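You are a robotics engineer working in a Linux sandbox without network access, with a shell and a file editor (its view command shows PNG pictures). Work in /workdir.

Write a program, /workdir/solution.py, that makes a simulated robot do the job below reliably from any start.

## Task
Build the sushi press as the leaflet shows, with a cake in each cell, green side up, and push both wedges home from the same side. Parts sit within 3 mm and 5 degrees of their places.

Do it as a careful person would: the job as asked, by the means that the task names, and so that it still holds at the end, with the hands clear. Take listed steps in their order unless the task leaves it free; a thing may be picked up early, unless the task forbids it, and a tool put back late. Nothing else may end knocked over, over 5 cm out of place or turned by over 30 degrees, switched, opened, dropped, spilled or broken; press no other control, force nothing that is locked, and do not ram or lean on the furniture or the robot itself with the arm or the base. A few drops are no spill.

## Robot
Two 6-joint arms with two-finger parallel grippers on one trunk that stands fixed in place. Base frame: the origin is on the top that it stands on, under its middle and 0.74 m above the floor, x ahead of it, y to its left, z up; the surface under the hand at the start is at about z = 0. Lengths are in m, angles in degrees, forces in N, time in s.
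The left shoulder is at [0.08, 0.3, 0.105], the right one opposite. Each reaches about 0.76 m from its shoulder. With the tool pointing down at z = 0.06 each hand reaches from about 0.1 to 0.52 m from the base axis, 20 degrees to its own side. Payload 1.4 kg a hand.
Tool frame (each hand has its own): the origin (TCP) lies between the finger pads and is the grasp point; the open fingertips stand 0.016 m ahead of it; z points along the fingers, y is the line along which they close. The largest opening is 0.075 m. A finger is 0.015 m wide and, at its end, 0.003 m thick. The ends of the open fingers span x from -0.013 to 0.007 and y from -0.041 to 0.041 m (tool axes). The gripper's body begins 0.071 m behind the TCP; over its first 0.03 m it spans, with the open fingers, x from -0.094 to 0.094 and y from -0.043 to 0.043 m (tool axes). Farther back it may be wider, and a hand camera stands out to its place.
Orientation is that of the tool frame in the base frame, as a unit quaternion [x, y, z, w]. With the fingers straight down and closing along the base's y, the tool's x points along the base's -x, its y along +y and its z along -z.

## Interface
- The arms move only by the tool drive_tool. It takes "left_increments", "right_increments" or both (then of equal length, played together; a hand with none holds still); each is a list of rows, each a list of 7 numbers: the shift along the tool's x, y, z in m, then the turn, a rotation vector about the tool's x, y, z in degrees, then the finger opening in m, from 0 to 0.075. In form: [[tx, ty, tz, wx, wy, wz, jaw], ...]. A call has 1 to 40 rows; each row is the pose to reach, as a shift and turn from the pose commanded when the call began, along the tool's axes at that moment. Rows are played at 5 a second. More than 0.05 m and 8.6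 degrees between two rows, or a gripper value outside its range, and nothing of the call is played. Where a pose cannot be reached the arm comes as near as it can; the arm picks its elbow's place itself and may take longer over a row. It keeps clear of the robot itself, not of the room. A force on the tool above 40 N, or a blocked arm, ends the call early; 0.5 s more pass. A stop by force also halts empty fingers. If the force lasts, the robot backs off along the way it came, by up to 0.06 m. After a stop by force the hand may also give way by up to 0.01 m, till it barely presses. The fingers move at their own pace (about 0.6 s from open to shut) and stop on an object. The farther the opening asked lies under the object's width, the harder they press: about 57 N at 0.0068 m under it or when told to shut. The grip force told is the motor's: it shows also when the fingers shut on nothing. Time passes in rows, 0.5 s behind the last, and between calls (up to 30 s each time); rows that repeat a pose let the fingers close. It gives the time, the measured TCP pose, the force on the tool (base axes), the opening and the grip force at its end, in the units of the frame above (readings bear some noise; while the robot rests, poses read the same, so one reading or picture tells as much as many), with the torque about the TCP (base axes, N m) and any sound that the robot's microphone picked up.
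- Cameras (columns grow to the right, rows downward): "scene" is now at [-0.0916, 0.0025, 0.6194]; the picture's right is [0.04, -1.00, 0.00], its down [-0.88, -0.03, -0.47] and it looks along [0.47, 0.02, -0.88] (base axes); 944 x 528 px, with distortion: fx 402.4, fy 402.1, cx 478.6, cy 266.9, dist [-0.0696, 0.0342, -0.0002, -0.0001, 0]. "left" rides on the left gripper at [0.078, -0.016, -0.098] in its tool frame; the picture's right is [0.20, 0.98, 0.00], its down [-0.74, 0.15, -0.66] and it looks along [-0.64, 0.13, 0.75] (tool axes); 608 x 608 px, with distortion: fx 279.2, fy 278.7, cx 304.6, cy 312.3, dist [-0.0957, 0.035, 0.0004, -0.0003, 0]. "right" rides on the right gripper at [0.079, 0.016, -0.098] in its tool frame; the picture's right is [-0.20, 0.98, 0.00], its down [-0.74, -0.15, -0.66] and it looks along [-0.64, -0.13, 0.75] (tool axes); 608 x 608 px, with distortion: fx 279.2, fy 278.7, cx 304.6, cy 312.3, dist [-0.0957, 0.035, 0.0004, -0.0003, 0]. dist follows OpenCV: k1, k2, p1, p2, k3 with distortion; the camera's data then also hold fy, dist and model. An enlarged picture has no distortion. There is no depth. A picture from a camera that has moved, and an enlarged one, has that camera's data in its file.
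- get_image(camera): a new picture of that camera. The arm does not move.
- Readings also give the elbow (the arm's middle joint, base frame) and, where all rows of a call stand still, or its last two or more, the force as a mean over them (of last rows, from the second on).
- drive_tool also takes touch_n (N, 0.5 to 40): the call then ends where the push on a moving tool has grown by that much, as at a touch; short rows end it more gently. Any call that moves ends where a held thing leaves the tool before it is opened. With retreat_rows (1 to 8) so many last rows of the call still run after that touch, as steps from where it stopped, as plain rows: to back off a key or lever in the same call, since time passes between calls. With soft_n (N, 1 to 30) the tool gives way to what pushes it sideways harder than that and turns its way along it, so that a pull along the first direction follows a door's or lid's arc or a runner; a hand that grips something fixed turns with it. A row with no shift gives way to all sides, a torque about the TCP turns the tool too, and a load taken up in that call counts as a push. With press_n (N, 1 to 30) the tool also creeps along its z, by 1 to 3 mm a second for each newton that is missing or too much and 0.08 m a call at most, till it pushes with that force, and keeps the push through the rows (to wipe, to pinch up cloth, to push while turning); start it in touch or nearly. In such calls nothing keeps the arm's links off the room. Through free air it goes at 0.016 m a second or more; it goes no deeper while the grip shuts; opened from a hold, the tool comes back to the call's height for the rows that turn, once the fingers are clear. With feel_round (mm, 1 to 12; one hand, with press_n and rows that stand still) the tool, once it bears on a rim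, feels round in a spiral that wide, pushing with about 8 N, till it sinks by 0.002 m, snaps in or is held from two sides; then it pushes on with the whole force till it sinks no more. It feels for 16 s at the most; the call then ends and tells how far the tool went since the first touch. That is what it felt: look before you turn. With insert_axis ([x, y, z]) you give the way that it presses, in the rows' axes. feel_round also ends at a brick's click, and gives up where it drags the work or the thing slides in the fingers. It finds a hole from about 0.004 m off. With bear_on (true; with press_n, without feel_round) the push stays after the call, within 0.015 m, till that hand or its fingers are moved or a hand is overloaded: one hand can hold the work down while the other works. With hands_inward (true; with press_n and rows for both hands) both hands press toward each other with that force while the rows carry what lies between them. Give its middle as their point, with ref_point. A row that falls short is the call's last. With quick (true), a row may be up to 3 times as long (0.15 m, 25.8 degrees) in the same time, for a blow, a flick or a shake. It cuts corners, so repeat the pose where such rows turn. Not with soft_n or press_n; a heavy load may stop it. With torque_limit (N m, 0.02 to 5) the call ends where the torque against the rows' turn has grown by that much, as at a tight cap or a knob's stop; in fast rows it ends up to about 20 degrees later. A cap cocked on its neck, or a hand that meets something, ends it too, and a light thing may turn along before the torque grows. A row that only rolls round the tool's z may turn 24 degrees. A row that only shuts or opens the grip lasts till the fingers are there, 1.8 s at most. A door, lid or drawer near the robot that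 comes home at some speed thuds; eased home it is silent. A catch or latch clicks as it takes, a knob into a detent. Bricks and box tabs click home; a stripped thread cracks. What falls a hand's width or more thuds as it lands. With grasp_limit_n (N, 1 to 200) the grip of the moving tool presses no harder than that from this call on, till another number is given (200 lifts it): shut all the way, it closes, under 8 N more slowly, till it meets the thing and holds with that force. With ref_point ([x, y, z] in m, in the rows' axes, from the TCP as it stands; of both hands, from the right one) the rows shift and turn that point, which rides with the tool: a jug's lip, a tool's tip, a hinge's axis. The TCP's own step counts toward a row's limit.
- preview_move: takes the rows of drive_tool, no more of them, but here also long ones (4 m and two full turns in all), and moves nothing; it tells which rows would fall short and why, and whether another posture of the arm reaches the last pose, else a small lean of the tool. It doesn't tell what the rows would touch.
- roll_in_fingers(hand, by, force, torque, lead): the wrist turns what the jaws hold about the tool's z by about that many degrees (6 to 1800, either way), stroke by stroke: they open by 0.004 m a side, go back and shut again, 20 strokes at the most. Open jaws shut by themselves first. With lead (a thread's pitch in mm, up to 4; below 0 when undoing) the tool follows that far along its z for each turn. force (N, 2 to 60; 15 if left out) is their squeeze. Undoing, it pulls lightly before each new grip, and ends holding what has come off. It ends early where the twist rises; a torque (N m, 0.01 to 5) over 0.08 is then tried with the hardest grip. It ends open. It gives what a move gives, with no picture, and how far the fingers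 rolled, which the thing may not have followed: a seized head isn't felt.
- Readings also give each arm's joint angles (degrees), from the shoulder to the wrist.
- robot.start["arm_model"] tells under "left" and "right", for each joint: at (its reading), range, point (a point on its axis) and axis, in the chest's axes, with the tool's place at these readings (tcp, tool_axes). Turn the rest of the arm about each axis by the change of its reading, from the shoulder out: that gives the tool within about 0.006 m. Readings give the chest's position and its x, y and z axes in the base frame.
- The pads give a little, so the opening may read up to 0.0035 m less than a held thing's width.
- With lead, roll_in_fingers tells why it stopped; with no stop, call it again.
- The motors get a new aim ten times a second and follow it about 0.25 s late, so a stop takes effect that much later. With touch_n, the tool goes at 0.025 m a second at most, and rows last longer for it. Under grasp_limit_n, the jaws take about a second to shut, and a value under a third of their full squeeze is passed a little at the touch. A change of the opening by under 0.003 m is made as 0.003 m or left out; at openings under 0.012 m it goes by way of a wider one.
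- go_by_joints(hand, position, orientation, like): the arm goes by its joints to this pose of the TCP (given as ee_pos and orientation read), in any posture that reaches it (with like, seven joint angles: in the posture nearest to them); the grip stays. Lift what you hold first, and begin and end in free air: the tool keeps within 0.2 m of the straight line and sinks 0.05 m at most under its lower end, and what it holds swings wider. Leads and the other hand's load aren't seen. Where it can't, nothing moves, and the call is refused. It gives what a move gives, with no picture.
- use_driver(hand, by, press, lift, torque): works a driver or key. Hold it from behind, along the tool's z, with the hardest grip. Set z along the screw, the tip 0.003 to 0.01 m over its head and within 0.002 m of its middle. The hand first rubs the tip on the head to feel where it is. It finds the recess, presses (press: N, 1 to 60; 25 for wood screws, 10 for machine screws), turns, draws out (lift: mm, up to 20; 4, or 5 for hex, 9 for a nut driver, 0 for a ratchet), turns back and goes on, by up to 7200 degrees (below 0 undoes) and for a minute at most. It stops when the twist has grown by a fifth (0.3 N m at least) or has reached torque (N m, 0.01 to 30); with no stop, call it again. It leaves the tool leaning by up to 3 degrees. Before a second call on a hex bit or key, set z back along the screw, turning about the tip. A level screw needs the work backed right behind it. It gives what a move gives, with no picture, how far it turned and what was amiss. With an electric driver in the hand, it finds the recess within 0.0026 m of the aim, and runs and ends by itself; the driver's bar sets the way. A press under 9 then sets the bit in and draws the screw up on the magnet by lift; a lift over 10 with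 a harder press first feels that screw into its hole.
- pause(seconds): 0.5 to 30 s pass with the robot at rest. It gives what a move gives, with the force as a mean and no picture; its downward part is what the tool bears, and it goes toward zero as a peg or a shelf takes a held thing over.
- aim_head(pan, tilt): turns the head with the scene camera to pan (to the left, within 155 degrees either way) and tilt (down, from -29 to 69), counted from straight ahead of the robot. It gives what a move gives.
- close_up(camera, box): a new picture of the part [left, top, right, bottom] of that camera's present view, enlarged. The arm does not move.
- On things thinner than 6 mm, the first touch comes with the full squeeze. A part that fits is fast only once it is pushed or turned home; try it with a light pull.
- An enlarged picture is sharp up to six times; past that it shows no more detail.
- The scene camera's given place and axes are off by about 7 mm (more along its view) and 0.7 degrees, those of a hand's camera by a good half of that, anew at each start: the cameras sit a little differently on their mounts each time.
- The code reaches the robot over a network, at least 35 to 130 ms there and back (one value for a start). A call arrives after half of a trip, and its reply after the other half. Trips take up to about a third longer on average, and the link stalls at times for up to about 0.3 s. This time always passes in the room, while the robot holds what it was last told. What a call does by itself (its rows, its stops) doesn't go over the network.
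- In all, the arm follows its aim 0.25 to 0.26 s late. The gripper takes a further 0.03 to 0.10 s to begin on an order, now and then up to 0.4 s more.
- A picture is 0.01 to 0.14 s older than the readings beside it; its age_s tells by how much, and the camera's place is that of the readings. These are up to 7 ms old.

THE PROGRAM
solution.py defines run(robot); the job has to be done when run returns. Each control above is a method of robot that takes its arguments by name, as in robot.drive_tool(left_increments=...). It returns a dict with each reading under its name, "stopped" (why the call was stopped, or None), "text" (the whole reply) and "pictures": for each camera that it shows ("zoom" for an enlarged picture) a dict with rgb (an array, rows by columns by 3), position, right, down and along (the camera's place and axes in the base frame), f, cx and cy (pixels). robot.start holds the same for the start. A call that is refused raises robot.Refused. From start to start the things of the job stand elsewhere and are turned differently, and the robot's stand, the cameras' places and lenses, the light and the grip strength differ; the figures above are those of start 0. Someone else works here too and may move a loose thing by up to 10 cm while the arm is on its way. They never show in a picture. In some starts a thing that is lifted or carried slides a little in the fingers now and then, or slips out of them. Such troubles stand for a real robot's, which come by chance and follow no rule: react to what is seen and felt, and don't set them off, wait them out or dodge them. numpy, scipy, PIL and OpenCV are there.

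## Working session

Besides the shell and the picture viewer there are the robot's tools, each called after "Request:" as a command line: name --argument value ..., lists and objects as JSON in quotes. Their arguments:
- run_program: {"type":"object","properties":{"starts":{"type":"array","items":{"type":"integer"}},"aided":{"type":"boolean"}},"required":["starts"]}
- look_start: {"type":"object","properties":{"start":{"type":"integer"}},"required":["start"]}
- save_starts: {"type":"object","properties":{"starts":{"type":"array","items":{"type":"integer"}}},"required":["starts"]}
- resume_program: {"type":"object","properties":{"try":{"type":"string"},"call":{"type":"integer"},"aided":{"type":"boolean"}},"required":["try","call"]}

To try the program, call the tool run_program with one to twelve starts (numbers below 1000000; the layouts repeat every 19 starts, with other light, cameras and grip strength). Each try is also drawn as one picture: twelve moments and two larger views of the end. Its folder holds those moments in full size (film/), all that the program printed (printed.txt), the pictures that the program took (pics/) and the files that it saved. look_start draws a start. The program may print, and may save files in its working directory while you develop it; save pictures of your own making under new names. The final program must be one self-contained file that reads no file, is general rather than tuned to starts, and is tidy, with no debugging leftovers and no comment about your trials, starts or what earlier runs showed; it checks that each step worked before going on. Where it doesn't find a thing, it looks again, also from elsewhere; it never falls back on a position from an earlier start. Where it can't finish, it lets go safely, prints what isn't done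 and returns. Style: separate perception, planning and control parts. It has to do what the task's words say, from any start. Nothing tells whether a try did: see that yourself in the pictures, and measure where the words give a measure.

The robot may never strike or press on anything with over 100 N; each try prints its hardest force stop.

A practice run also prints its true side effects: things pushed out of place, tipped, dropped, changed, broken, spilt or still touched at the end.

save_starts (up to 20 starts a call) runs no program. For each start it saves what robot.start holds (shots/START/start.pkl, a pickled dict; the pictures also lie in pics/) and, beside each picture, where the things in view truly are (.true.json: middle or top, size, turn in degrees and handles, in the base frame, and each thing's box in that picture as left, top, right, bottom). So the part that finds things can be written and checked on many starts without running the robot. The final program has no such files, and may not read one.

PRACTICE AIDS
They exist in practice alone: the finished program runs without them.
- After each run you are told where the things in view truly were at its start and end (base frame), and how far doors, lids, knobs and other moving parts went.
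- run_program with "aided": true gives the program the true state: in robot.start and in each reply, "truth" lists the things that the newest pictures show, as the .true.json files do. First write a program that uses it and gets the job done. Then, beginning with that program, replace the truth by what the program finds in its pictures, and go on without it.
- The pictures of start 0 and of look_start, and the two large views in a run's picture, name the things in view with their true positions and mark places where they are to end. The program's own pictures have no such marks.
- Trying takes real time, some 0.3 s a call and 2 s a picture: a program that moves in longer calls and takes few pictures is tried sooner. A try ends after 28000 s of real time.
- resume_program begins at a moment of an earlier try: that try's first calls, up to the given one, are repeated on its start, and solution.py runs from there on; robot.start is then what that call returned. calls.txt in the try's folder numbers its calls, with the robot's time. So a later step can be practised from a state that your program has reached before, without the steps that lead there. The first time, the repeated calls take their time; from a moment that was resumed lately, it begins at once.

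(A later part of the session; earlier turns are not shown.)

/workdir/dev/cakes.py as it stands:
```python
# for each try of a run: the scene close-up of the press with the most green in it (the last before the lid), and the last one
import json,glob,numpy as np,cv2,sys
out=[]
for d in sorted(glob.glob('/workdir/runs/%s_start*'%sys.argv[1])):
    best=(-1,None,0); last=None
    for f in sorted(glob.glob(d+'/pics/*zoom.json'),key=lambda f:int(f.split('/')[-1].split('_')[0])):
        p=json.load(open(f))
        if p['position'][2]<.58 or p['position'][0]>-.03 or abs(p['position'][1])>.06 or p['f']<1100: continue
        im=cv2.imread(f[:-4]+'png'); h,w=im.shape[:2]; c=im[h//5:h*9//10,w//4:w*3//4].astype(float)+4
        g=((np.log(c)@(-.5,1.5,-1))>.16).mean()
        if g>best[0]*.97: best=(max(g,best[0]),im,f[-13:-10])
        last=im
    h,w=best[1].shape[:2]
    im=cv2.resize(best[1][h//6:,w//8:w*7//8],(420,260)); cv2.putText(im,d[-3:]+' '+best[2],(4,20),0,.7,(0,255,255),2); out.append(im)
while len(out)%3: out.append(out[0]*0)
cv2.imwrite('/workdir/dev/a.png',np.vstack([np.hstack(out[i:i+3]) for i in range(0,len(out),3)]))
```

Request:
run_program --starts '[153,154,155,156,157,158,159,160,161,162,165,169]'

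```text
start 153: the program ran to its end; ended at 1159 s after 626 calls; force stops 0; side effects: none; picture: runs/072_start153/film.png
truly, at the start (base frame, m): sushi press base middle [0.325, 0.01, 0.07], turned -90.0 degrees; long mould wall middle [0.22, 0.307, 0.03], turned -92.0 degrees; thick end wall middle [0.415, 0.505, 0.019], turned -35.0 degrees; thin divider middle [0.38, 0.331, 0.027], turned -2.0 degrees; long mould wall middle [0.278, 0.305, 0.03], turned -92.0 degrees; thick end wall middle [0.479, 0.363, 0.024], turned 174.0 degrees; thin divider middle [0.377, 0.271, 0.027], turned -2.0 degrees; knotweed sushi cake middle [0.215, 0.049, 0.015], turned 142.0 degrees; knotweed sushi cake middle [0.088, -0.145, 0.015], turned -53.0 degrees; knotweed sushi cake middle [0.239, -0.373, 0.023], turned -69.0 degrees; pressing lid middle [0.317, -0.224, 0.027], turned 51.0 degrees; cross bar middle [0.206, -0.491, 0.007], turned -162.0 degrees; wedge middle [0.463, -0.3, 0.018], turned -38.0 degrees; wedge middle [0.431, -0.103, 0.01], turned 165.0 degrees; sushi mould board middle [0.32, 0.303, 0.008], turned -92.0 degrees; sushi cake board middle [0.315, -0.292, 0.004], turned -90.0 degrees
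truly, at the end (base frame, m): sushi press base middle [0.325, 0.01, 0.07], turned -90.0 degrees; long mould wall middle [0.292, 0.011, 0.044], turned 90.0 degrees; thick end wall middle [0.325, 0.097, 0.047], turned 180.0 degrees; thin divider middle [0.324, -0.018, 0.047], turned 0.0 degrees; long mould wall middle [0.358, 0.011, 0.044], turned 90.0 degrees; thick end wall middle [0.325, -0.076, 0.047], turned -180.0 degrees; thin divider middle [0.325, 0.038, 0.047], turned 0.0 degrees; pressing lid middle [0.324, 0.011, 0.077], turned 90.0 degrees; cross bar middle [0.325, 0.01, 0.103], turned -90.0 degrees; wedge middle [0.32, -0.112, 0.12], turned -92.0 degrees; wedge middle [0.32, 0.133, 0.12], turned -90.0 degrees; blue tea bowl middle [-0.023, -0.72, 0.023], turned -90.0 degrees; blue tea bowl middle [0.073, -0.688, 0.023], turned -90.0 degrees; side-handled teapot middle [0.028, -0.803, 0.031], turned -90.0 degrees; ringed tea tray middle [0.2, -0.795, 0.006], turned -90.0 degrees; copper tea caddy middle [0.073, -0.918, 0.034], turned -90.0 degrees
The lid: the lid has slipped from the fingers.
The press is built.

start 154: the program ran to its end; ended at 1285 s after 720 calls; force stops 0; side effects: none; picture: runs/072_start154/film.png
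truly, at the start (base frame, m): sushi press base middle [0.325, -0.09, 0.07], turned -90.0 degrees; long mould wall middle [0.215, 0.212, 0.03], turned -90.0 degrees; thick end wall middle [0.504, 0.234, 0.019], turned -97.0 degrees; thin divider middle [0.373, 0.242, 0.027], turned 0.0 degrees; long mould wall middle [0.273, 0.212, 0.03], turned -90.0 degrees; thick end wall middle [0.197, 0.008, 0.019], turned -36.0 degrees; thin divider middle [0.373, 0.182, 0.027], turned 0.0 degrees; knotweed sushi cake middle [0.289, -0.479, 0.023], turned 139.0 degrees; knotweed sushi cake middle [0.383, -0.279, 0.023], turned 102.0 degrees; knotweed sushi cake middle [0.207, -0.242, 0.022], turned 70.0 degrees; pressing lid middle [0.296, -0.338, 0.027], turned -90.0 degrees; cross bar middle [0.182, -0.615, 0.007], turned -163.0 degrees; wedge middle [0.212, -0.128, 0.01], turned 8.0 degrees; wedge middle [0.365, -0.48, 0.018], turned 94.0 degrees; sushi cake board middle [0.319, -0.376, 0.004], turned -90.0 degrees; sushi mould board middle [0.315, 0.212, 0.008], turned -90.0 degrees
truly, at the end (base frame, m): sushi press base middle [0.325, -0.09, 0.07], turned -90.0 degrees; long mould wall middle [0.292, -0.089, 0.044], turned -90.0 degrees; thick end wall middle [0.325, -0.004, 0.047], turned -180.0 degrees; thin divider middle [0.325, -0.061, 0.047], turned 0.0 degrees; long mould wall middle [0.358, -0.089, 0.044], turned 90.0 degrees; thick end wall middle [0.325, -0.175, 0.047], turned 180.0 degrees; thin divider middle [0.325, -0.118, 0.047], turned 0.0 degrees; pressing lid middle [0.324, -0.09, 0.077], turned -90.0 degrees; cross bar middle [0.325, -0.089, 0.103], turned -90.0 degrees; wedge middle [0.32, -0.211, 0.12], turned -90.0 degrees; wedge middle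 [0.32, 0.032, 0.12], turned -90.0 degrees; blue tea bowl middle [0.073, -0.788, 0.023], turned -90.0 degrees; side-handled teapot middle [0.028, -0.903, 0.031], turned -90.0 degrees; sushi cake board middle [0.319, -0.376, 0.004], turned -90.0 degrees
The far long wall: the long wall has slipped from the fingers.
The left divider: the divider has slipped from the fingers.
The right divider: the fingers did not close on the divider as they should.
The press is built.

start 155: the program ran to its end; ended at 1083 s after 620 calls; force stops 0; side effects: none; picture: runs/072_start155/film.png
truly, at the start (base frame, m): sushi press base middle [0.375, 0.01, 0.07], turned -90.0 degrees; long mould wall middle [0.265, 0.312, 0.03], turned -90.0 degrees; thick end wall middle [0.554, 0.351, 0.019], turned 136.0 degrees; thin divider middle [0.423, 0.342, 0.027], turned 0.0 degrees; long mould wall middle [0.323, 0.312, 0.03], turned -90.0 degrees; thick end wall middle [0.209, 0.101, 0.019], turned 85.0 degrees; thin divider middle [0.423, 0.282, 0.027], turned 0.0 degrees; knotweed sushi cake middle [0.161, -0.188, 0.02], turned 12.0 degrees; knotweed sushi cake middle [0.47, -0.332, 0.023], turned 85.0 degrees; knotweed sushi cake middle [0.396, -0.361, 0.023], turned -4.0 degrees; pressing lid middle [0.321, -0.3, 0.027], turned -97.0 degrees; cross bar middle [0.293, -0.482, 0.007], turned 179.0 degrees; wedge middle [0.249, 0.018, 0.01], turned -72.0 degrees; sushi mould board middle [0.365, 0.312, 0.008], turned -90.0 degrees; sushi cake board middle [0.33, -0.308, 0.004], turned -91.0 degrees; sushi press leaflet middle [0.624, 0.02, 0.133], turned -87.0 degrees
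truly, at the end (base frame, m): sushi press base middle [0.376, 0.01, 0.07], turned -90.0 degrees; long mould wall middle [0.409, 0.01, 0.044], turned 90.0 degrees; thick end wall middle [0.376, 0.096, 0.047], turned 180.0 degrees; thin divider middle [0.376, 0.039, 0.047], turned 0.0 degrees; long mould wall middle [0.343, 0.011, 0.044], turned 90.0 degrees; thick end wall middle [0.375, -0.075, 0.047], turned -1.0 degrees; thin divider middle [0.376, -0.017, 0.047], turned -1.0 degrees; knotweed sushi cake middle [0.374, 0.01, 0.043], turned -90.0 degrees; pressing lid middle [0.376, 0.01, 0.077], turned -90.0 degrees; cross bar middle [0.376, 0.01, 0.103], turned -90.0 degrees; wedge middle [0.37, -0.111, 0.12], turned -91.0 degrees; wedge middle [0.372, 0.132, 0.12], turned -89.0 degrees; blue tea bowl middle [0.027, -0.72, 0.023], turned -90.0 degrees; blue tea bowl middle [0.123, -0.688, 0.023], turned -90.0 degrees; side-handled teapot middle [0.078, -0.803, 0.031], turned -90.0 degrees; teapot lid middle [0.023, -0.905, 0.014], turned -90.0 degrees
The right cake stuck short of its place.
The left wedge stuck short of its place.
The press is built.

start 156: the program ran to its end; ended at 1016 s after 585 calls; force stops 0; side effects: none; picture: runs/072_start156/film.png
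truly, at the start (base frame, m): sushi press base middle [0.382, 0.0, 0.07], turned -92.0 degrees; long mould wall middle [0.274, 0.3, 0.03], turned -93.0 degrees; thick end wall middle [0.473, 0.186, 0.027], turned -157.0 degrees; thin divider middle [0.433, 0.321, 0.027], turned -3.0 degrees; long mould wall middle [0.332, 0.297, 0.03], turned -93.0 degrees; thick end wall middle [0.443, 0.49, 0.019], turned -34.0 degrees; thin divider middle [0.43, 0.261, 0.027], turned -3.0 degrees; knotweed sushi cake middle [0.25, -0.004, 0.015], turned -73.0 degrees; knotweed sushi cake middle [0.231, -0.471, 0.015], turned -109.0 degrees; knotweed sushi cake middle [0.495, -0.177, 0.023], turned 125.0 degrees; pressing lid middle [0.343, -0.254, 0.027], turned -90.0 degrees; cross bar middle [0.365, -0.4, 0.015], turned 0.0 degrees; wedge middle [0.165, -0.153, 0.01], turned 61.0 degrees; wedge middle [0.498, -0.262, 0.018], turned 64.0 degrees; sushi mould board middle [0.374, 0.295, 0.008], turned -93.0 degrees; sushi cake board middle [0.365, -0.292, 0.004], turned -90.0 degrees
truly, at the end (base frame, m): sushi press base middle [0.382, 0.0, 0.07], turned -92.0 degrees; long mould wall middle [0.415, -0.001, 0.044], turned 88.0 degrees; thick end wall middle [0.379, -0.085, 0.047], turned -2.0 degrees; thin divider middle [0.383, 0.028, 0.047], turned -2.0 degrees; long mould wall middle [0.349, 0.002, 0.044], turned 88.0 degrees; thick end wall middle [0.386, 0.087, 0.047], turned -3.0 degrees; thin divider middle [0.381, -0.027, 0.047], turned -2.0 degrees; pressing lid middle [0.382, 0.0, 0.077], turned -92.0 degrees; cross bar middle [0.382, 0.0, 0.103], turned 88.0 degrees; wedge middle [0.372, -0.121, 0.12], turned -92.0 degrees; wedge middle [0.382, 0.122, 0.12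], turned -90.0 degrees; blue tea bowl middle [0.027, -0.72, 0.023], turned -90.0 degrees; blue tea bowl middle [0.123, -0.688, 0.023], turned -90.0 degrees; side-handled teapot middle [0.078, -0.803, 0.031], turned -90.0 degrees; ringed tea tray middle [0.25, -0.795, 0.006], turned -90.0 degrees; copper tea caddy middle [0.123, -0.918, 0.034], turned -90.0 degrees
The left wedge stuck short of its place.
The press is built.

start 157: the program ran to its end; ended at 1063 s after 618 calls; force stops 0; side effects: none; picture: runs/072_start157/film.png
truly, at the start (base frame, m): sushi press base middle [0.376, -0.03, 0.07], turned -88.0 degrees; long mould wall middle [0.266, 0.27, 0.03], turned -79.0 degrees; thick end wall middle [0.434, 0.419, 0.027], turned 175.0 degrees; thin divider middle [0.415, 0.329, 0.027], turned 11.0 degrees; long mould wall middle [0.323, 0.281, 0.03], turned -79.0 degrees; thick end wall middle [0.471, 0.309, 0.027], turned 5.0 degrees; thin divider middle [0.426, 0.271, 0.027], turned 11.0 degrees; knotweed sushi cake middle [0.235, -0.287, 0.023], turned -28.0 degrees; knotweed sushi cake middle [0.257, -0.161, 0.015], turned -61.0 degrees; knotweed sushi cake middle [0.275, -0.377, 0.023], turned 95.0 degrees; pressing lid middle [0.358, -0.276, 0.027], turned 82.0 degrees; cross bar middle [0.172, -0.461, 0.013], turned -4.0 degrees; wedge middle [0.484, -0.458, 0.018], turned -122.0 degrees; wedge middle [0.464, -0.301, 0.018], turned 82.0 degrees; sushi mould board middle [0.364, 0.289, 0.008], turned -79.0 degrees; sushi cake board middle [0.365, -0.342, 0.004], turned -90.0 degrees
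truly, at the end (base frame, m): sushi press base middle [0.376, -0.029, 0.07], turned -88.0 degrees; long mould wall middle [0.343, -0.031, 0.044], turned -88.0 degrees; thick end wall middle [0.373, 0.056, 0.047], turned -178.0 degrees; thin divider middle [0.376, -0.058, 0.047], turned 2.0 degrees; long mould wall middle [0.409, -0.028, 0.044], turned -88.0 degrees; thick end wall middle [0.379, -0.116, 0.047], turned 2.0 degrees; thin divider middle [0.375, -0.001, 0.047], turned 2.0 degrees; knotweed sushi cake middle [0.375, -0.032, 0.043], turned 92.0 degrees; pressing lid middle [0.376, -0.029, 0.077], turned 92.0 degrees; cross bar middle [0.376, -0.029, 0.103], turned 92.0 degrees; wedge middle [0.377, -0.151, 0.12], turned -88.0 degrees; wedge middle [0.367, 0.092, 0.12], turned -88.0 degrees; blue tea bowl middle [0.027, -0.77, 0.023], turned -90.0 degrees; blue tea bowl middle [0.123, -0.738, 0.023], turned -90.0 degrees; side-handled teapot middle [0.078, -0.853, 0.031], turned -90.0 degrees; ringed tea tray middle [0.25, -0.845, 0.006], turned -90.0 degrees
The press is built.

start 158: the program ran to its end; ended at 1123 s after 640 calls; force stops 0; side effects: none; picture: runs/072_start158/film.png
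truly, at the start (base frame, m): sushi press base middle [0.375, -0.04, 0.07], turned -90.0 degrees; long mould wall middle [0.285, 0.267, 0.03], turned -84.0 degrees; thick end wall middle [0.169, 0.342, 0.019], turned -130.0 degrees; thin divider middle [0.439, 0.313, 0.027], turned 6.0 degrees; long mould wall middle [0.343, 0.273, 0.03], turned -84.0 degrees; thick end wall middle [0.254, 0.054, 0.019], turned -90.0 degrees; thin divider middle [0.445, 0.253, 0.027], turned 6.0 degrees; knotweed sushi cake middle [0.141, -0.132, 0.015], turned -119.0 degrees; knotweed sushi cake middle [0.485, -0.258, 0.023], turned 176.0 degrees; knotweed sushi cake middle [0.263, -0.537, 0.015], turned -102.0 degrees; pressing lid middle [0.353, -0.298, 0.027], turned -91.0 degrees; cross bar middle [0.373, -0.445, 0.015], turned -1.0 degrees; wedge middle [0.265, -0.134, 0.01], turned 46.0 degrees; wedge middle [0.466, -0.123, 0.01], turned -177.0 degrees; sushi mould board middle [0.385, 0.277, 0.008], turned -84.0 degrees; sushi cake board middle [0.375, -0.337, 0.004], turned -91.0 degrees
truly, at the end (base frame, m): sushi press base middle [0.375, -0.04, 0.07], turned -90.0 degrees; long mould wall middle [0.342, -0.039, 0.044], turned 90.0 degrees; thick end wall middle [0.376, 0.046, 0.047], turned 180.0 degrees; thin divider middle [0.376, -0.068, 0.047], turned 0.0 degrees; long mould wall middle [0.409, -0.039, 0.044], turned -90.0 degrees; thick end wall middle [0.375, -0.126, 0.047], turned -180.0 degrees; thin divider middle [0.375, -0.012, 0.047], turned 0.0 degrees; pressing lid middle [0.377, -0.039, 0.077], turned -90.0 degrees; cross bar middle [0.375, -0.04, 0.103], turned 90.0 degrees; wedge middle [0.371, -0.162, 0.12], turned -90.0 degrees; wedge middle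 [0.371, 0.082, 0.12], turned -90.0 degrees; blue tea bowl middle [0.027, -0.77, 0.023], turned -90.0 degrees; blue tea bowl middle [0.123, -0.738, 0.023], turned -90.0 degrees; side-handled teapot middle [0.078, -0.853, 0.031], turned -90.0 degrees; teapot lid middle [0.023, -0.955, 0.014], turned -90.0 degrees
The middle cake: the fingers did not close on the cake as they should.
The press is built.

start 159: the program ran to its end; ended at 1377 s after 705 calls; force stops 0; side effects: none; picture: runs/072_start159/film.png
truly, at the start (base frame, m): sushi press base middle [0.375, -0.04, 0.07], turned -90.0 degrees; long mould wall middle [0.265, 0.262, 0.03], turned -90.0 degrees; thick end wall middle [0.617, 0.364, 0.019], turned -67.0 degrees; thin divider middle [0.423, 0.292, 0.027], turned 0.0 degrees; long mould wall middle [0.323, 0.262, 0.03], turned -90.0 degrees; thick end wall middle [0.384, 0.159, 0.027], turned -120.0 degrees; thin divider middle [0.423, 0.232, 0.027], turned 0.0 degrees; knotweed sushi cake middle [0.261, 0.0, 0.015], turned 151.0 degrees; knotweed sushi cake middle [0.231, -0.414, 0.023], turned -91.0 degrees; knotweed sushi cake middle [0.248, -0.218, 0.023], turned 135.0 degrees; pressing lid middle [0.36, -0.282, 0.027], turned 89.0 degrees; cross bar middle [0.397, -0.509, 0.012], turned 162.0 degrees; wedge middle [0.437, -0.249, 0.018], turned 61.0 degrees; wedge middle [0.511, -0.233, 0.018], turned -15.0 degrees; sushi mould board middle [0.365, 0.262, 0.008], turned -90.0 degrees; sushi cake board middle [0.365, -0.342, 0.004], turned -90.0 degrees
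truly, at the end (base frame, m): sushi press base middle [0.374, -0.04, 0.07], turned -90.0 degrees; long mould wall middle [0.341, -0.039, 0.044], turned 90.0 degrees; thick end wall middle [0.375, -0.126, 0.047], turned 0.0 degrees; thin divider middle [0.375, -0.011, 0.047], turned 0.0 degrees; long mould wall middle [0.407, -0.039, 0.044], turned -90.0 degrees; thick end wall middle [0.375, 0.047, 0.047], turned -180.0 degrees; thin divider middle [0.374, -0.068, 0.047], turned 0.0 degrees; pressing lid middle [0.374, -0.039, 0.077], turned 90.0 degrees; cross bar middle [0.375, -0.039, 0.103], turned -90.0 degrees; wedge middle [0.37, -0.161, 0.12], turned -90.0 degrees; wedge middle [0.37, 0.082, 0.12], turned -90.0 degrees; blue tea bowl middle [0.027, -0.77, 0.023], turned -90.0 degrees; blue tea bowl middle [0.123, -0.738, 0.023], turned -90.0 degrees; side-handled teapot middle [0.078, -0.853, 0.031], turned -90.0 degrees; ringed tea tray middle [0.25, -0.845, 0.006], turned -90.0 degrees
truly, parts that move: door lever turns from 0 (shut) to 40 (open) degrees: -0 at the start, -0 to -0 on the way, -0 at the end
The right end wall: no end wall can be taken.
The press is built.

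start 160: the program ran to its end; ended at 1068 s after 590 calls; force stops 0; side effects: none; picture: runs/072_start160/film.png
truly, at the start (base frame, m): sushi press base middle [0.376, -0.029, 0.07], turned -90.0 degrees; long mould wall middle [0.288, 0.273, 0.03], turned -86.0 degrees; thick end wall middle [0.489, 0.453, 0.005], turned -161.0 degrees; thin divider middle [0.444, 0.313, 0.027], turned 4.0 degrees; long mould wall middle [0.346, 0.277, 0.03], turned -86.0 degrees; thick end wall middle [0.18, 0.079, 0.019], turned 2.0 degrees; thin divider middle [0.448, 0.253, 0.027], turned 4.0 degrees; knotweed sushi cake middle [0.206, -0.125, 0.015], turned 129.0 degrees; knotweed sushi cake middle [0.219, -0.292, 0.023], turned 180.0 degrees; knotweed sushi cake middle [0.436, -0.223, 0.023], turned 15.0 degrees; pressing lid middle [0.343, -0.304, 0.027], turned -90.0 degrees; cross bar middle [0.418, -0.518, 0.007], turned 6.0 degrees; wedge middle [0.233, -0.186, 0.01], turned 85.0 degrees; wedge middle [0.483, -0.435, 0.018], turned -126.0 degrees; sushi mould board middle [0.388, 0.28, 0.008], turned -86.0 degrees; sushi cake board middle [0.365, -0.342, 0.004], turned -90.0 degrees
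truly, at the end (base frame, m): sushi press base middle [0.376, -0.029, 0.07], turned -90.0 degrees; long mould wall middle [0.342, -0.029, 0.044], turned 90.0 degrees; thick end wall middle [0.375, -0.115, 0.047], turned 0.0 degrees; thin divider middle [0.375, 0.0, 0.047], turned 0.0 degrees; long mould wall middle [0.409, -0.029, 0.044], turned -90.0 degrees; thick end wall middle [0.375, 0.057, 0.047], turned 0.0 degrees; thin divider middle [0.375, -0.057, 0.047], turned 0.0 degrees; pressing lid middle [0.375, -0.029, 0.077], turned -90.0 degrees; cross bar middle [0.376, -0.029, 0.103], turned 90.0 degrees; wedge middle [0.372, 0.092, 0.12], turned -89.0 degrees; wedge middle [0.371, -0.151, 0.12], turned -90.0 degrees; blue tea bowl middle [0.027, -0.77, 0.023], turned -90.0 degrees; blue tea bowl middle [0.123, -0.738, 0.023], turned -90.0 degrees; side-handled teapot middle [0.078, -0.853, 0.031], turned -90.0 degrees; teapot lid middle [0.023, -0.955, 0.014], turned -90.0 degrees; ringed tea tray middle [0.25, -0.845, 0.006], turned -90.0 degrees
The press is built.

start 161: the program ran to its end; ended at 1156 s after 617 calls; force stops 0; side effects: none; picture: runs/072_start161/film.png
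truly, at the start (base frame, m): sushi press base middle [0.378, -0.033, 0.07], turned -97.0 degrees; long mould wall middle [0.266, 0.284, 0.03], turned -93.0 degrees; thick end wall middle [0.406, 0.435, 0.005], turned 175.0 degrees; thin divider middle [0.426, 0.305, 0.027], turned -3.0 degrees; long mould wall middle [0.324, 0.281, 0.03], turned -93.0 degrees; thick end wall middle [0.225, 0.064, 0.019], turned 21.0 degrees; thin divider middle [0.422, 0.245, 0.027], turned -3.0 degrees; knotweed sushi cake middle [0.255, -0.135, 0.015], turned 169.0 degrees; knotweed sushi cake middle [0.27, -0.338, 0.023], turned 78.0 degrees; knotweed sushi cake middle [0.138, -0.141, 0.015], turned 126.0 degrees; pressing lid middle [0.351, -0.295, 0.027], turned -91.0 degrees; cross bar middle [0.304, -0.545, 0.007], turned -173.0 degrees; wedge middle [0.494, -0.29, 0.018], turned 95.0 degrees; wedge middle [0.464, -0.365, 0.018], turned 135.0 degrees; sushi mould board middle [0.366, 0.278, 0.008], turned -93.0 degrees; sushi cake board middle [0.372, -0.333, 0.004], turned -91.0 degrees
truly, at the end (base frame, m): sushi press base middle [0.378, -0.033, 0.07], turned -97.0 degrees; long mould wall middle [0.345, -0.029, 0.044], turned 83.0 degrees; thick end wall middle [0.389, 0.052, 0.047], turned 173.0 degrees; thin divider middle [0.381, -0.005, 0.047], turned -8.0 degrees; long mould wall middle [0.41, -0.037, 0.044], turned -97.0 degrees; thick end wall middle [0.367, -0.118, 0.047], turned -7.0 degrees; thin divider middle [0.374, -0.061, 0.047], turned -7.0 degrees; pressing lid middle [0.377, -0.033, 0.077], turned -97.0 degrees; cross bar middle [0.378, -0.032, 0.103], turned -97.0 degrees; wedge middle [0.389, 0.089, 0.12], turned -97.0 degrees; wedge middle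 [0.358, -0.153, 0.12], turned -98.0 degrees; blue tea bowl middle [0.027, -0.77, 0.023], turned -90.0 degrees; blue tea bowl middle [0.123, -0.738, 0.023], turned -90.0 degrees; side-handled teapot middle [0.078, -0.853, 0.031], turned -90.0 degrees; ringed tea tray middle [0.25, -0.845, 0.006], turned -90.0 degrees
The press is built.

start 162: the program ran to its end; ended at 965 s after 625 calls; force stops 0; side effects: none; picture: runs/072_start162/film.png
truly, at the start (base frame, m): sushi press base middle [0.375, -0.14, 0.07], turned -90.0 degrees; long mould wall middle [0.265, 0.162, 0.03], turned -90.0 degrees; thick end wall middle [0.346, 0.386, 0.019], turned -3.0 degrees; thin divider middle [0.423, 0.192, 0.027], turned 0.0 degrees; long mould wall middle [0.323, 0.162, 0.03], turned -90.0 degrees; thick end wall middle [0.238, 0.159, 0.027], turned 95.0 degrees; thin divider middle [0.423, 0.132, 0.027], turned 0.0 degrees; knotweed sushi cake middle [0.221, -0.068, 0.015], turned 37.0 degrees; knotweed sushi cake middle [0.207, -0.251, 0.015], turned 107.0 degrees; knotweed sushi cake middle [0.074, -0.467, 0.015], turned 22.0 degrees; pressing lid middle [0.343, -0.404, 0.027], turned -90.0 degrees; cross bar middle [0.48, -0.62, 0.007], turned -145.0 degrees; wedge middle [0.43, -0.395, 0.018], turned -105.0 degrees; wedge middle [0.53, -0.299, 0.007], turned -83.0 degrees; sushi mould board middle [0.365, 0.162, 0.008], turned -90.0 degrees; sushi cake board middle [0.365, -0.442, 0.004], turned -90.0 degrees
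truly, at the end (base frame, m): sushi press base middle [0.375, -0.14, 0.07], turned -90.0 degrees; long mould wall middle [0.342, -0.14, 0.044], turned -90.0 degrees; thick end wall middle [0.376, -0.054, 0.047], turned 0.0 degrees; thin divider middle [0.376, -0.112, 0.047], turned 0.0 degrees; long mould wall middle [0.408, -0.141, 0.044], turned -90.0 degrees; thick end wall middle [0.376, -0.226, 0.047], turned 0.0 degrees; thin divider middle [0.376, -0.168, 0.047], turned 0.0 degrees; pressing lid middle [0.376, -0.141, 0.077], turned -90.0 degrees; cross bar middle [0.48, -0.62, 0.007], turned -145.0 degrees; wedge middle [0.43, -0.395, 0.018], turned -105.0 degrees; wedge middle [0.53, -0.299, 0.007], turned -83.0 degrees; sushi cake board middle [0.365, -0.442, 0.004], turned -90.0 degrees; tea set leaflet middle [0.484, -0.97, 0.133], turned -90.0 degrees; ringed tea tray middle [0.25, -0.945, 0.006], turned -90.0 degrees
The middle cake: the cake has slipped from the fingers.
The middle cake stuck short of its place.
The bar: cannot convert float NaN to integer.
The bar: no free way for the right arm.
The bar: no free way for the right arm.
The bar: no free way for the right arm.
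The bar: no free way for the right arm.
The bar: no free way for the right arm.
The bar: no free way for the right arm.
The bar: no free way for the right arm.
The bar: no free way for the right arm.
The bar: no free way for the right arm.
The bar: no free way for the right arm.
The bar: no free way for the right arm.
The bar: no free way for the right arm.
The bar: no free way for the right arm.
The bar: no free way for the right arm.
The bar: no free way for the right arm.
The bar: no free way for the right arm.
The bar: no free way for the right arm.
The bar: no free way for the right arm.
The bar: no free way for the right arm.
The bar: no free way for the right arm.
The bar: no free way for the right arm.
The bar: no free way for the right arm.
The bar: no free way for the right arm.
The bar: no free way for the right arm.
The bar: no free way for the right arm.
The bar: no free way for the right arm.
The bar: no free way for the right arm.
The bar: no free way for the right arm.
Not in place: bar, left wedge, right wedge.

start 165: the program ran to its end; ended at 1042 s after 637 calls; force stops 0; side effects: none; picture: runs/072_start165/film.png
truly, at the start (base frame, m): sushi press base middle [0.375, -0.24, 0.07], turned -90.0 degrees; long mould wall middle [0.287, 0.052, 0.03], turned -87.0 degrees; thick end wall middle [0.153, 0.138, 0.019], turned 31.0 degrees; thin divider middle [0.444, 0.09, 0.027], turned 3.0 degrees; long mould wall middle [0.345, 0.055, 0.03], turned -87.0 degrees; thick end wall middle [0.209, -0.172, 0.019], turned -77.0 degrees; thin divider middle [0.447, 0.03, 0.027], turned 3.0 degrees; knotweed sushi cake middle [0.486, -0.319, 0.015], turned -117.0 degrees; knotweed sushi cake middle [0.266, -0.241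, 0.015], turned -87.0 degrees; knotweed sushi cake middle [0.229, -0.564, 0.023], turned -83.0 degrees; pressing lid middle [0.346, -0.519, 0.027], turned 101.0 degrees; cross bar middle [0.38, -0.694, 0.013], turned 16.0 degrees; wedge middle [0.484, -0.172, 0.01], turned 33.0 degrees; wedge middle [0.114, -0.641, 0.01], turned 96.0 degrees; sushi press leaflet middle [0.641, -0.227, 0.133], turned -90.0 degrees; sushi mould board middle [0.387, 0.057, 0.008], turned -87.0 degrees
truly, at the end (base frame, m): sushi press base middle [0.375, -0.24, 0.07], turned -90.0 degrees; long mould wall middle [0.342, -0.24, 0.044], turned -90.0 degrees; thick end wall middle [0.375, -0.153, 0.047], turned 0.0 degrees; thin divider middle [0.376, -0.212, 0.047], turned 0.0 degrees; long mould wall middle [0.408, -0.24, 0.044], turned 90.0 degrees; thick end wall middle [0.374, -0.325, 0.047], turned -180.0 degrees; thin divider middle [0.375, -0.267, 0.047], turned 0.0 degrees; pressing lid middle [0.375, -0.238, 0.077], turned 90.0 degrees; cross bar middle [0.375, -0.24, 0.103], turned 90.0 degrees; wedge middle [0.37, -0.362, 0.12], turned -90.0 degrees; wedge middle [0.371, -0.117, 0.12], turned -90.0 degrees; sushi cake board middle [0.365, -0.542, 0.004], turned -90.0 degrees; blue tea bowl middle [0.123, -0.938, 0.023], turned -90.0 degrees; blue tea bowl middle [0.027, -0.97, 0.023], turned -90.0 degrees
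The press is built.

start 169: the program ran to its end; ended at 1259 s after 678 calls; force stops 0; side effects: none; picture: runs/072_start169/film.png
truly, at the start (base frame, m): sushi press base middle [0.328, -0.036, 0.07], turned -89.0 degrees; long mould wall middle [0.225, 0.268, 0.03], turned -91.0 degrees; thick end wall middle [0.442, 0.371, 0.027], turned 118.0 degrees; thin divider middle [0.384, 0.294, 0.027], turned -1.0 degrees; long mould wall middle [0.283, 0.267, 0.03], turned -91.0 degrees; thick end wall middle [0.303, 0.442, 0.005], turned -144.0 degrees; thin divider middle [0.383, 0.234, 0.027], turned -1.0 degrees; knotweed sushi cake middle [0.138, -0.232, 0.019], turned -30.0 degrees; knotweed sushi cake middle [0.209, -0.129, 0.015], turned 133.0 degrees; knotweed sushi cake middle [0.428, -0.227, 0.023], turned -101.0 degrees; pressing lid middle [0.293, -0.304, 0.027], turned -90.0 degrees; cross bar middle [0.315, -0.45, 0.015], turned 0.0 degrees; wedge middle [0.289, -0.515, 0.01], turned -106.0 degrees; wedge middle [0.465, -0.354, 0.018], turned -152.0 degrees; sushi cake board middle [0.315, -0.342, 0.004], turned -90.0 degrees; sushi mould board middle [0.325, 0.266, 0.008], turned -91.0 degrees
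truly, at the end (base frame, m): sushi press base middle [0.328, -0.036, 0.07], turned -89.0 degrees; long mould wall middle [0.361, -0.035, 0.044], turned -89.0 degrees; thick end wall middle [0.328, 0.05, 0.047], turned 1.0 degrees; thin divider middle [0.328, -0.008, 0.047], turned 1.0 degrees; long mould wall middle [0.295, -0.036, 0.044], turned 91.0 degrees; thick end wall middle [0.33, -0.122, 0.047], turned -179.0 degrees; thin divider middle [0.329, -0.063, 0.047], turned 1.0 degrees; knotweed sushi cake middle [0.33, -0.093, 0.043], turned -90.0 degrees; pressing lid middle [0.329, -0.036, 0.077], turned -89.0 degrees; cross bar middle [0.328, -0.036, 0.103], turned 91.0 degrees; wedge middle [0.322, 0.086, 0.12], turned -89.0 degrees; wedge middle [0.325, -0.158, 0.12], turned -90.0 degrees; blue tea bowl middle [0.073, -0.738, 0.023], turned -90.0 degrees; side-handled teapot middle [0.028, -0.853, 0.031], turned -90.0 degrees; sushi cake board middle [0.315, -0.342, 0.004], turned -90.0 degrees; ringed tea tray middle [0.2, -0.845, 0.006], turned -90.0 degrees
The right cake: the fingers met something on their way to the cake.
The right cake: the fingers met something on their way to the cake.
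The press is built.
```

```bash
cd /workdir; d=runs/072_start162; ls $d; wc -l $d/calls.txt; grep -n "" $d/calls.txt | sed -n 425,475p | cut -c1-220; ls $d/pics | wc -l
```

```text
calls.txt
film
film.png
pics
printed.txt
solution.py
625 runs/072_start162/calls.txt
425:425 771.8 s drive_tool
426:426 773.5 s drive_tool
427:427 774.5 s drive_tool
428:428 777.4 s drive_tool
429:429 778.2 s drive_tool
430:430 779.4 s drive_tool
431:431 779.5 s close_up
432:432 781.0 s close_up
433:433 784.1 s drive_tool
434:434 788.7 s drive_tool
435:435 790.3 s drive_tool
436:436 791.9 s drive_tool
437:437 792.0 s close_up
438:438 793.6 s drive_tool
439:439 795.0 s drive_tool
440:440 795.1 s close_up
441:441 797.2 s drive_tool
442:442 798.5 s drive_tool
443:443 798.6 s close_up
444:444 800.0 s drive_tool
445:445 800.1 s close_up
446:446 801.4 s drive_tool
447:447 803.0 s drive_tool
448:448 803.1 s close_up
449:449 811.4 s drive_tool
450:450 813.4 s drive_tool
451:451 816.2 s drive_tool
452:452 816.3 s close_up
453:453 817.7 s drive_tool
454:454 819.4 s drive_tool
455:455 820.4 s drive_tool
456:456 822.0 s drive_tool
457:457 822.8 s drive_tool
458:458 824.0 s drive_tool
459:459 824.1 s close_up
460:460 824.7 s close_up
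461:461 827.8 s drive_tool
462:462 830.0 s drive_tool
463:463 832.8 s drive_tool
464:464 832.9 s close_up
465:465 834.5 s drive_tool
466:466 836.0 s drive_tool
467:467 836.1 s close_up
468:468 838.3 s drive_tool
469:469 840.0 s drive_tool
470:470 841.0 s drive_tool
471:471 842.1 s drive_tool
472:472 843.7 s drive_tool
473:473 843.8 s close_up
474:474 847.6 s drive_tool
475:475 848.6 s drive_tool
548
```

View /workdir/runs/072_start162/film.png

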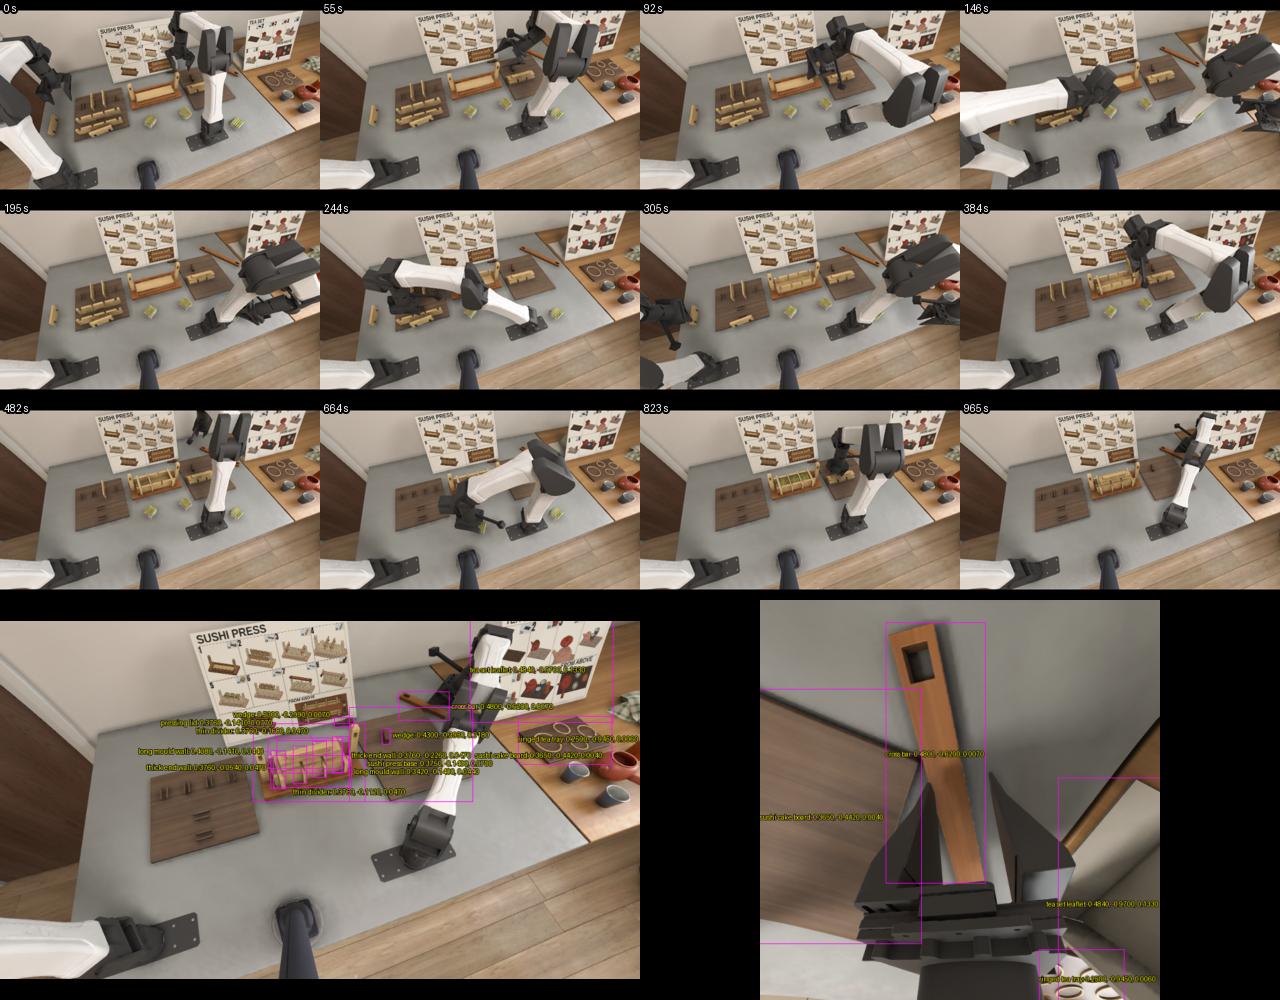

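```bash
cd /workdir && python dev/cakes.py 072 | tail -3; ls src; wc -l src/*.py; cat runs/072_start162/printed.txt | head -20; sed -n 470,505p runs/072_start162/calls.txt | cut -c1-200
```

```text
10_geometry.py
20_solids.py
22_robot_shapes.py
24_shapes.py
30_vision.py
32_search.py
34_world.py
36_eyes.py
40_kinematics.py
50_space.py
52_grips.py
54_routes.py
56_handover.py
60_arms.py
70_job.py
   107 src/10_geometry.py
   131 src/20_solids.py
    42 src/22_robot_shapes.py
   117 src/24_shapes.py
   495 src/30_vision.py
   302 src/32_search.py
   147 src/34_world.py
   417 src/36_eyes.py
   139 src/40_kinematics.py
   201 src/50_space.py
   104 src/52_grips.py
   363 src/54_routes.py
    90 src/56_handover.py
   175 src/60_arms.py
   576 src/70_job.py
  3406 total
The middle cake: the cake has slipped from the fingers.
The middle cake stuck short of its place.
The bar: cannot convert float NaN to integer.
The bar: no free way for the right arm.
The bar: no free way for the right arm.
The bar: no free way for the right arm.
The bar: no free way for the right arm.
The bar: no free way for the right arm.
The bar: no free way for the right arm.
The bar: no free way for the right arm.
The bar: no free way for the right arm.
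The bar: no free way for the right arm.
The bar: no free way for the right arm.
The bar: no free way for the right arm.
The bar: no free way for the right arm.
The bar: no free way for the right arm.
The bar: no free way for the right arm.
The bar: no free way for the right arm.
The bar: no free way for the right arm.
The bar: no free way for the right arm.
470 841.0 s drive_tool
471 842.1 s drive_tool
472 843.7 s drive_tool
473 843.8 s close_up
474 847.6 s drive_tool
475 848.6 s drive_tool
476 854.2 s drive_tool
477 859.6 s drive_tool
478 861.5 s drive_tool
479 861.5 s close_up
480 861.8 s close_up
481 866.5 s drive_tool
482 867.3 s drive_tool
483 870.1 s drive_tool
484 872.1 s drive_tool
485 872.2 s close_up
486 872.3 s close_up
487 872.5 s close_up
488 872.8 s close_up
489 873.0 s close_up
490 873.2 s close_up
491 875.7 s close_up
492 876.0 s close_up
493 876.2 s close_up
494 876.4 s close_up
495 876.7 s close_up
496 879.2 s close_up
497 879.5 s close_up
498 879.7 s close_up
499 879.9 s close_up
500 880.2 s close_up
501 882.6 s close_up
502 882.8 s close_up
503 883.1 s close_up
504 883.3 s close_up
505 883.6 s close_up
```

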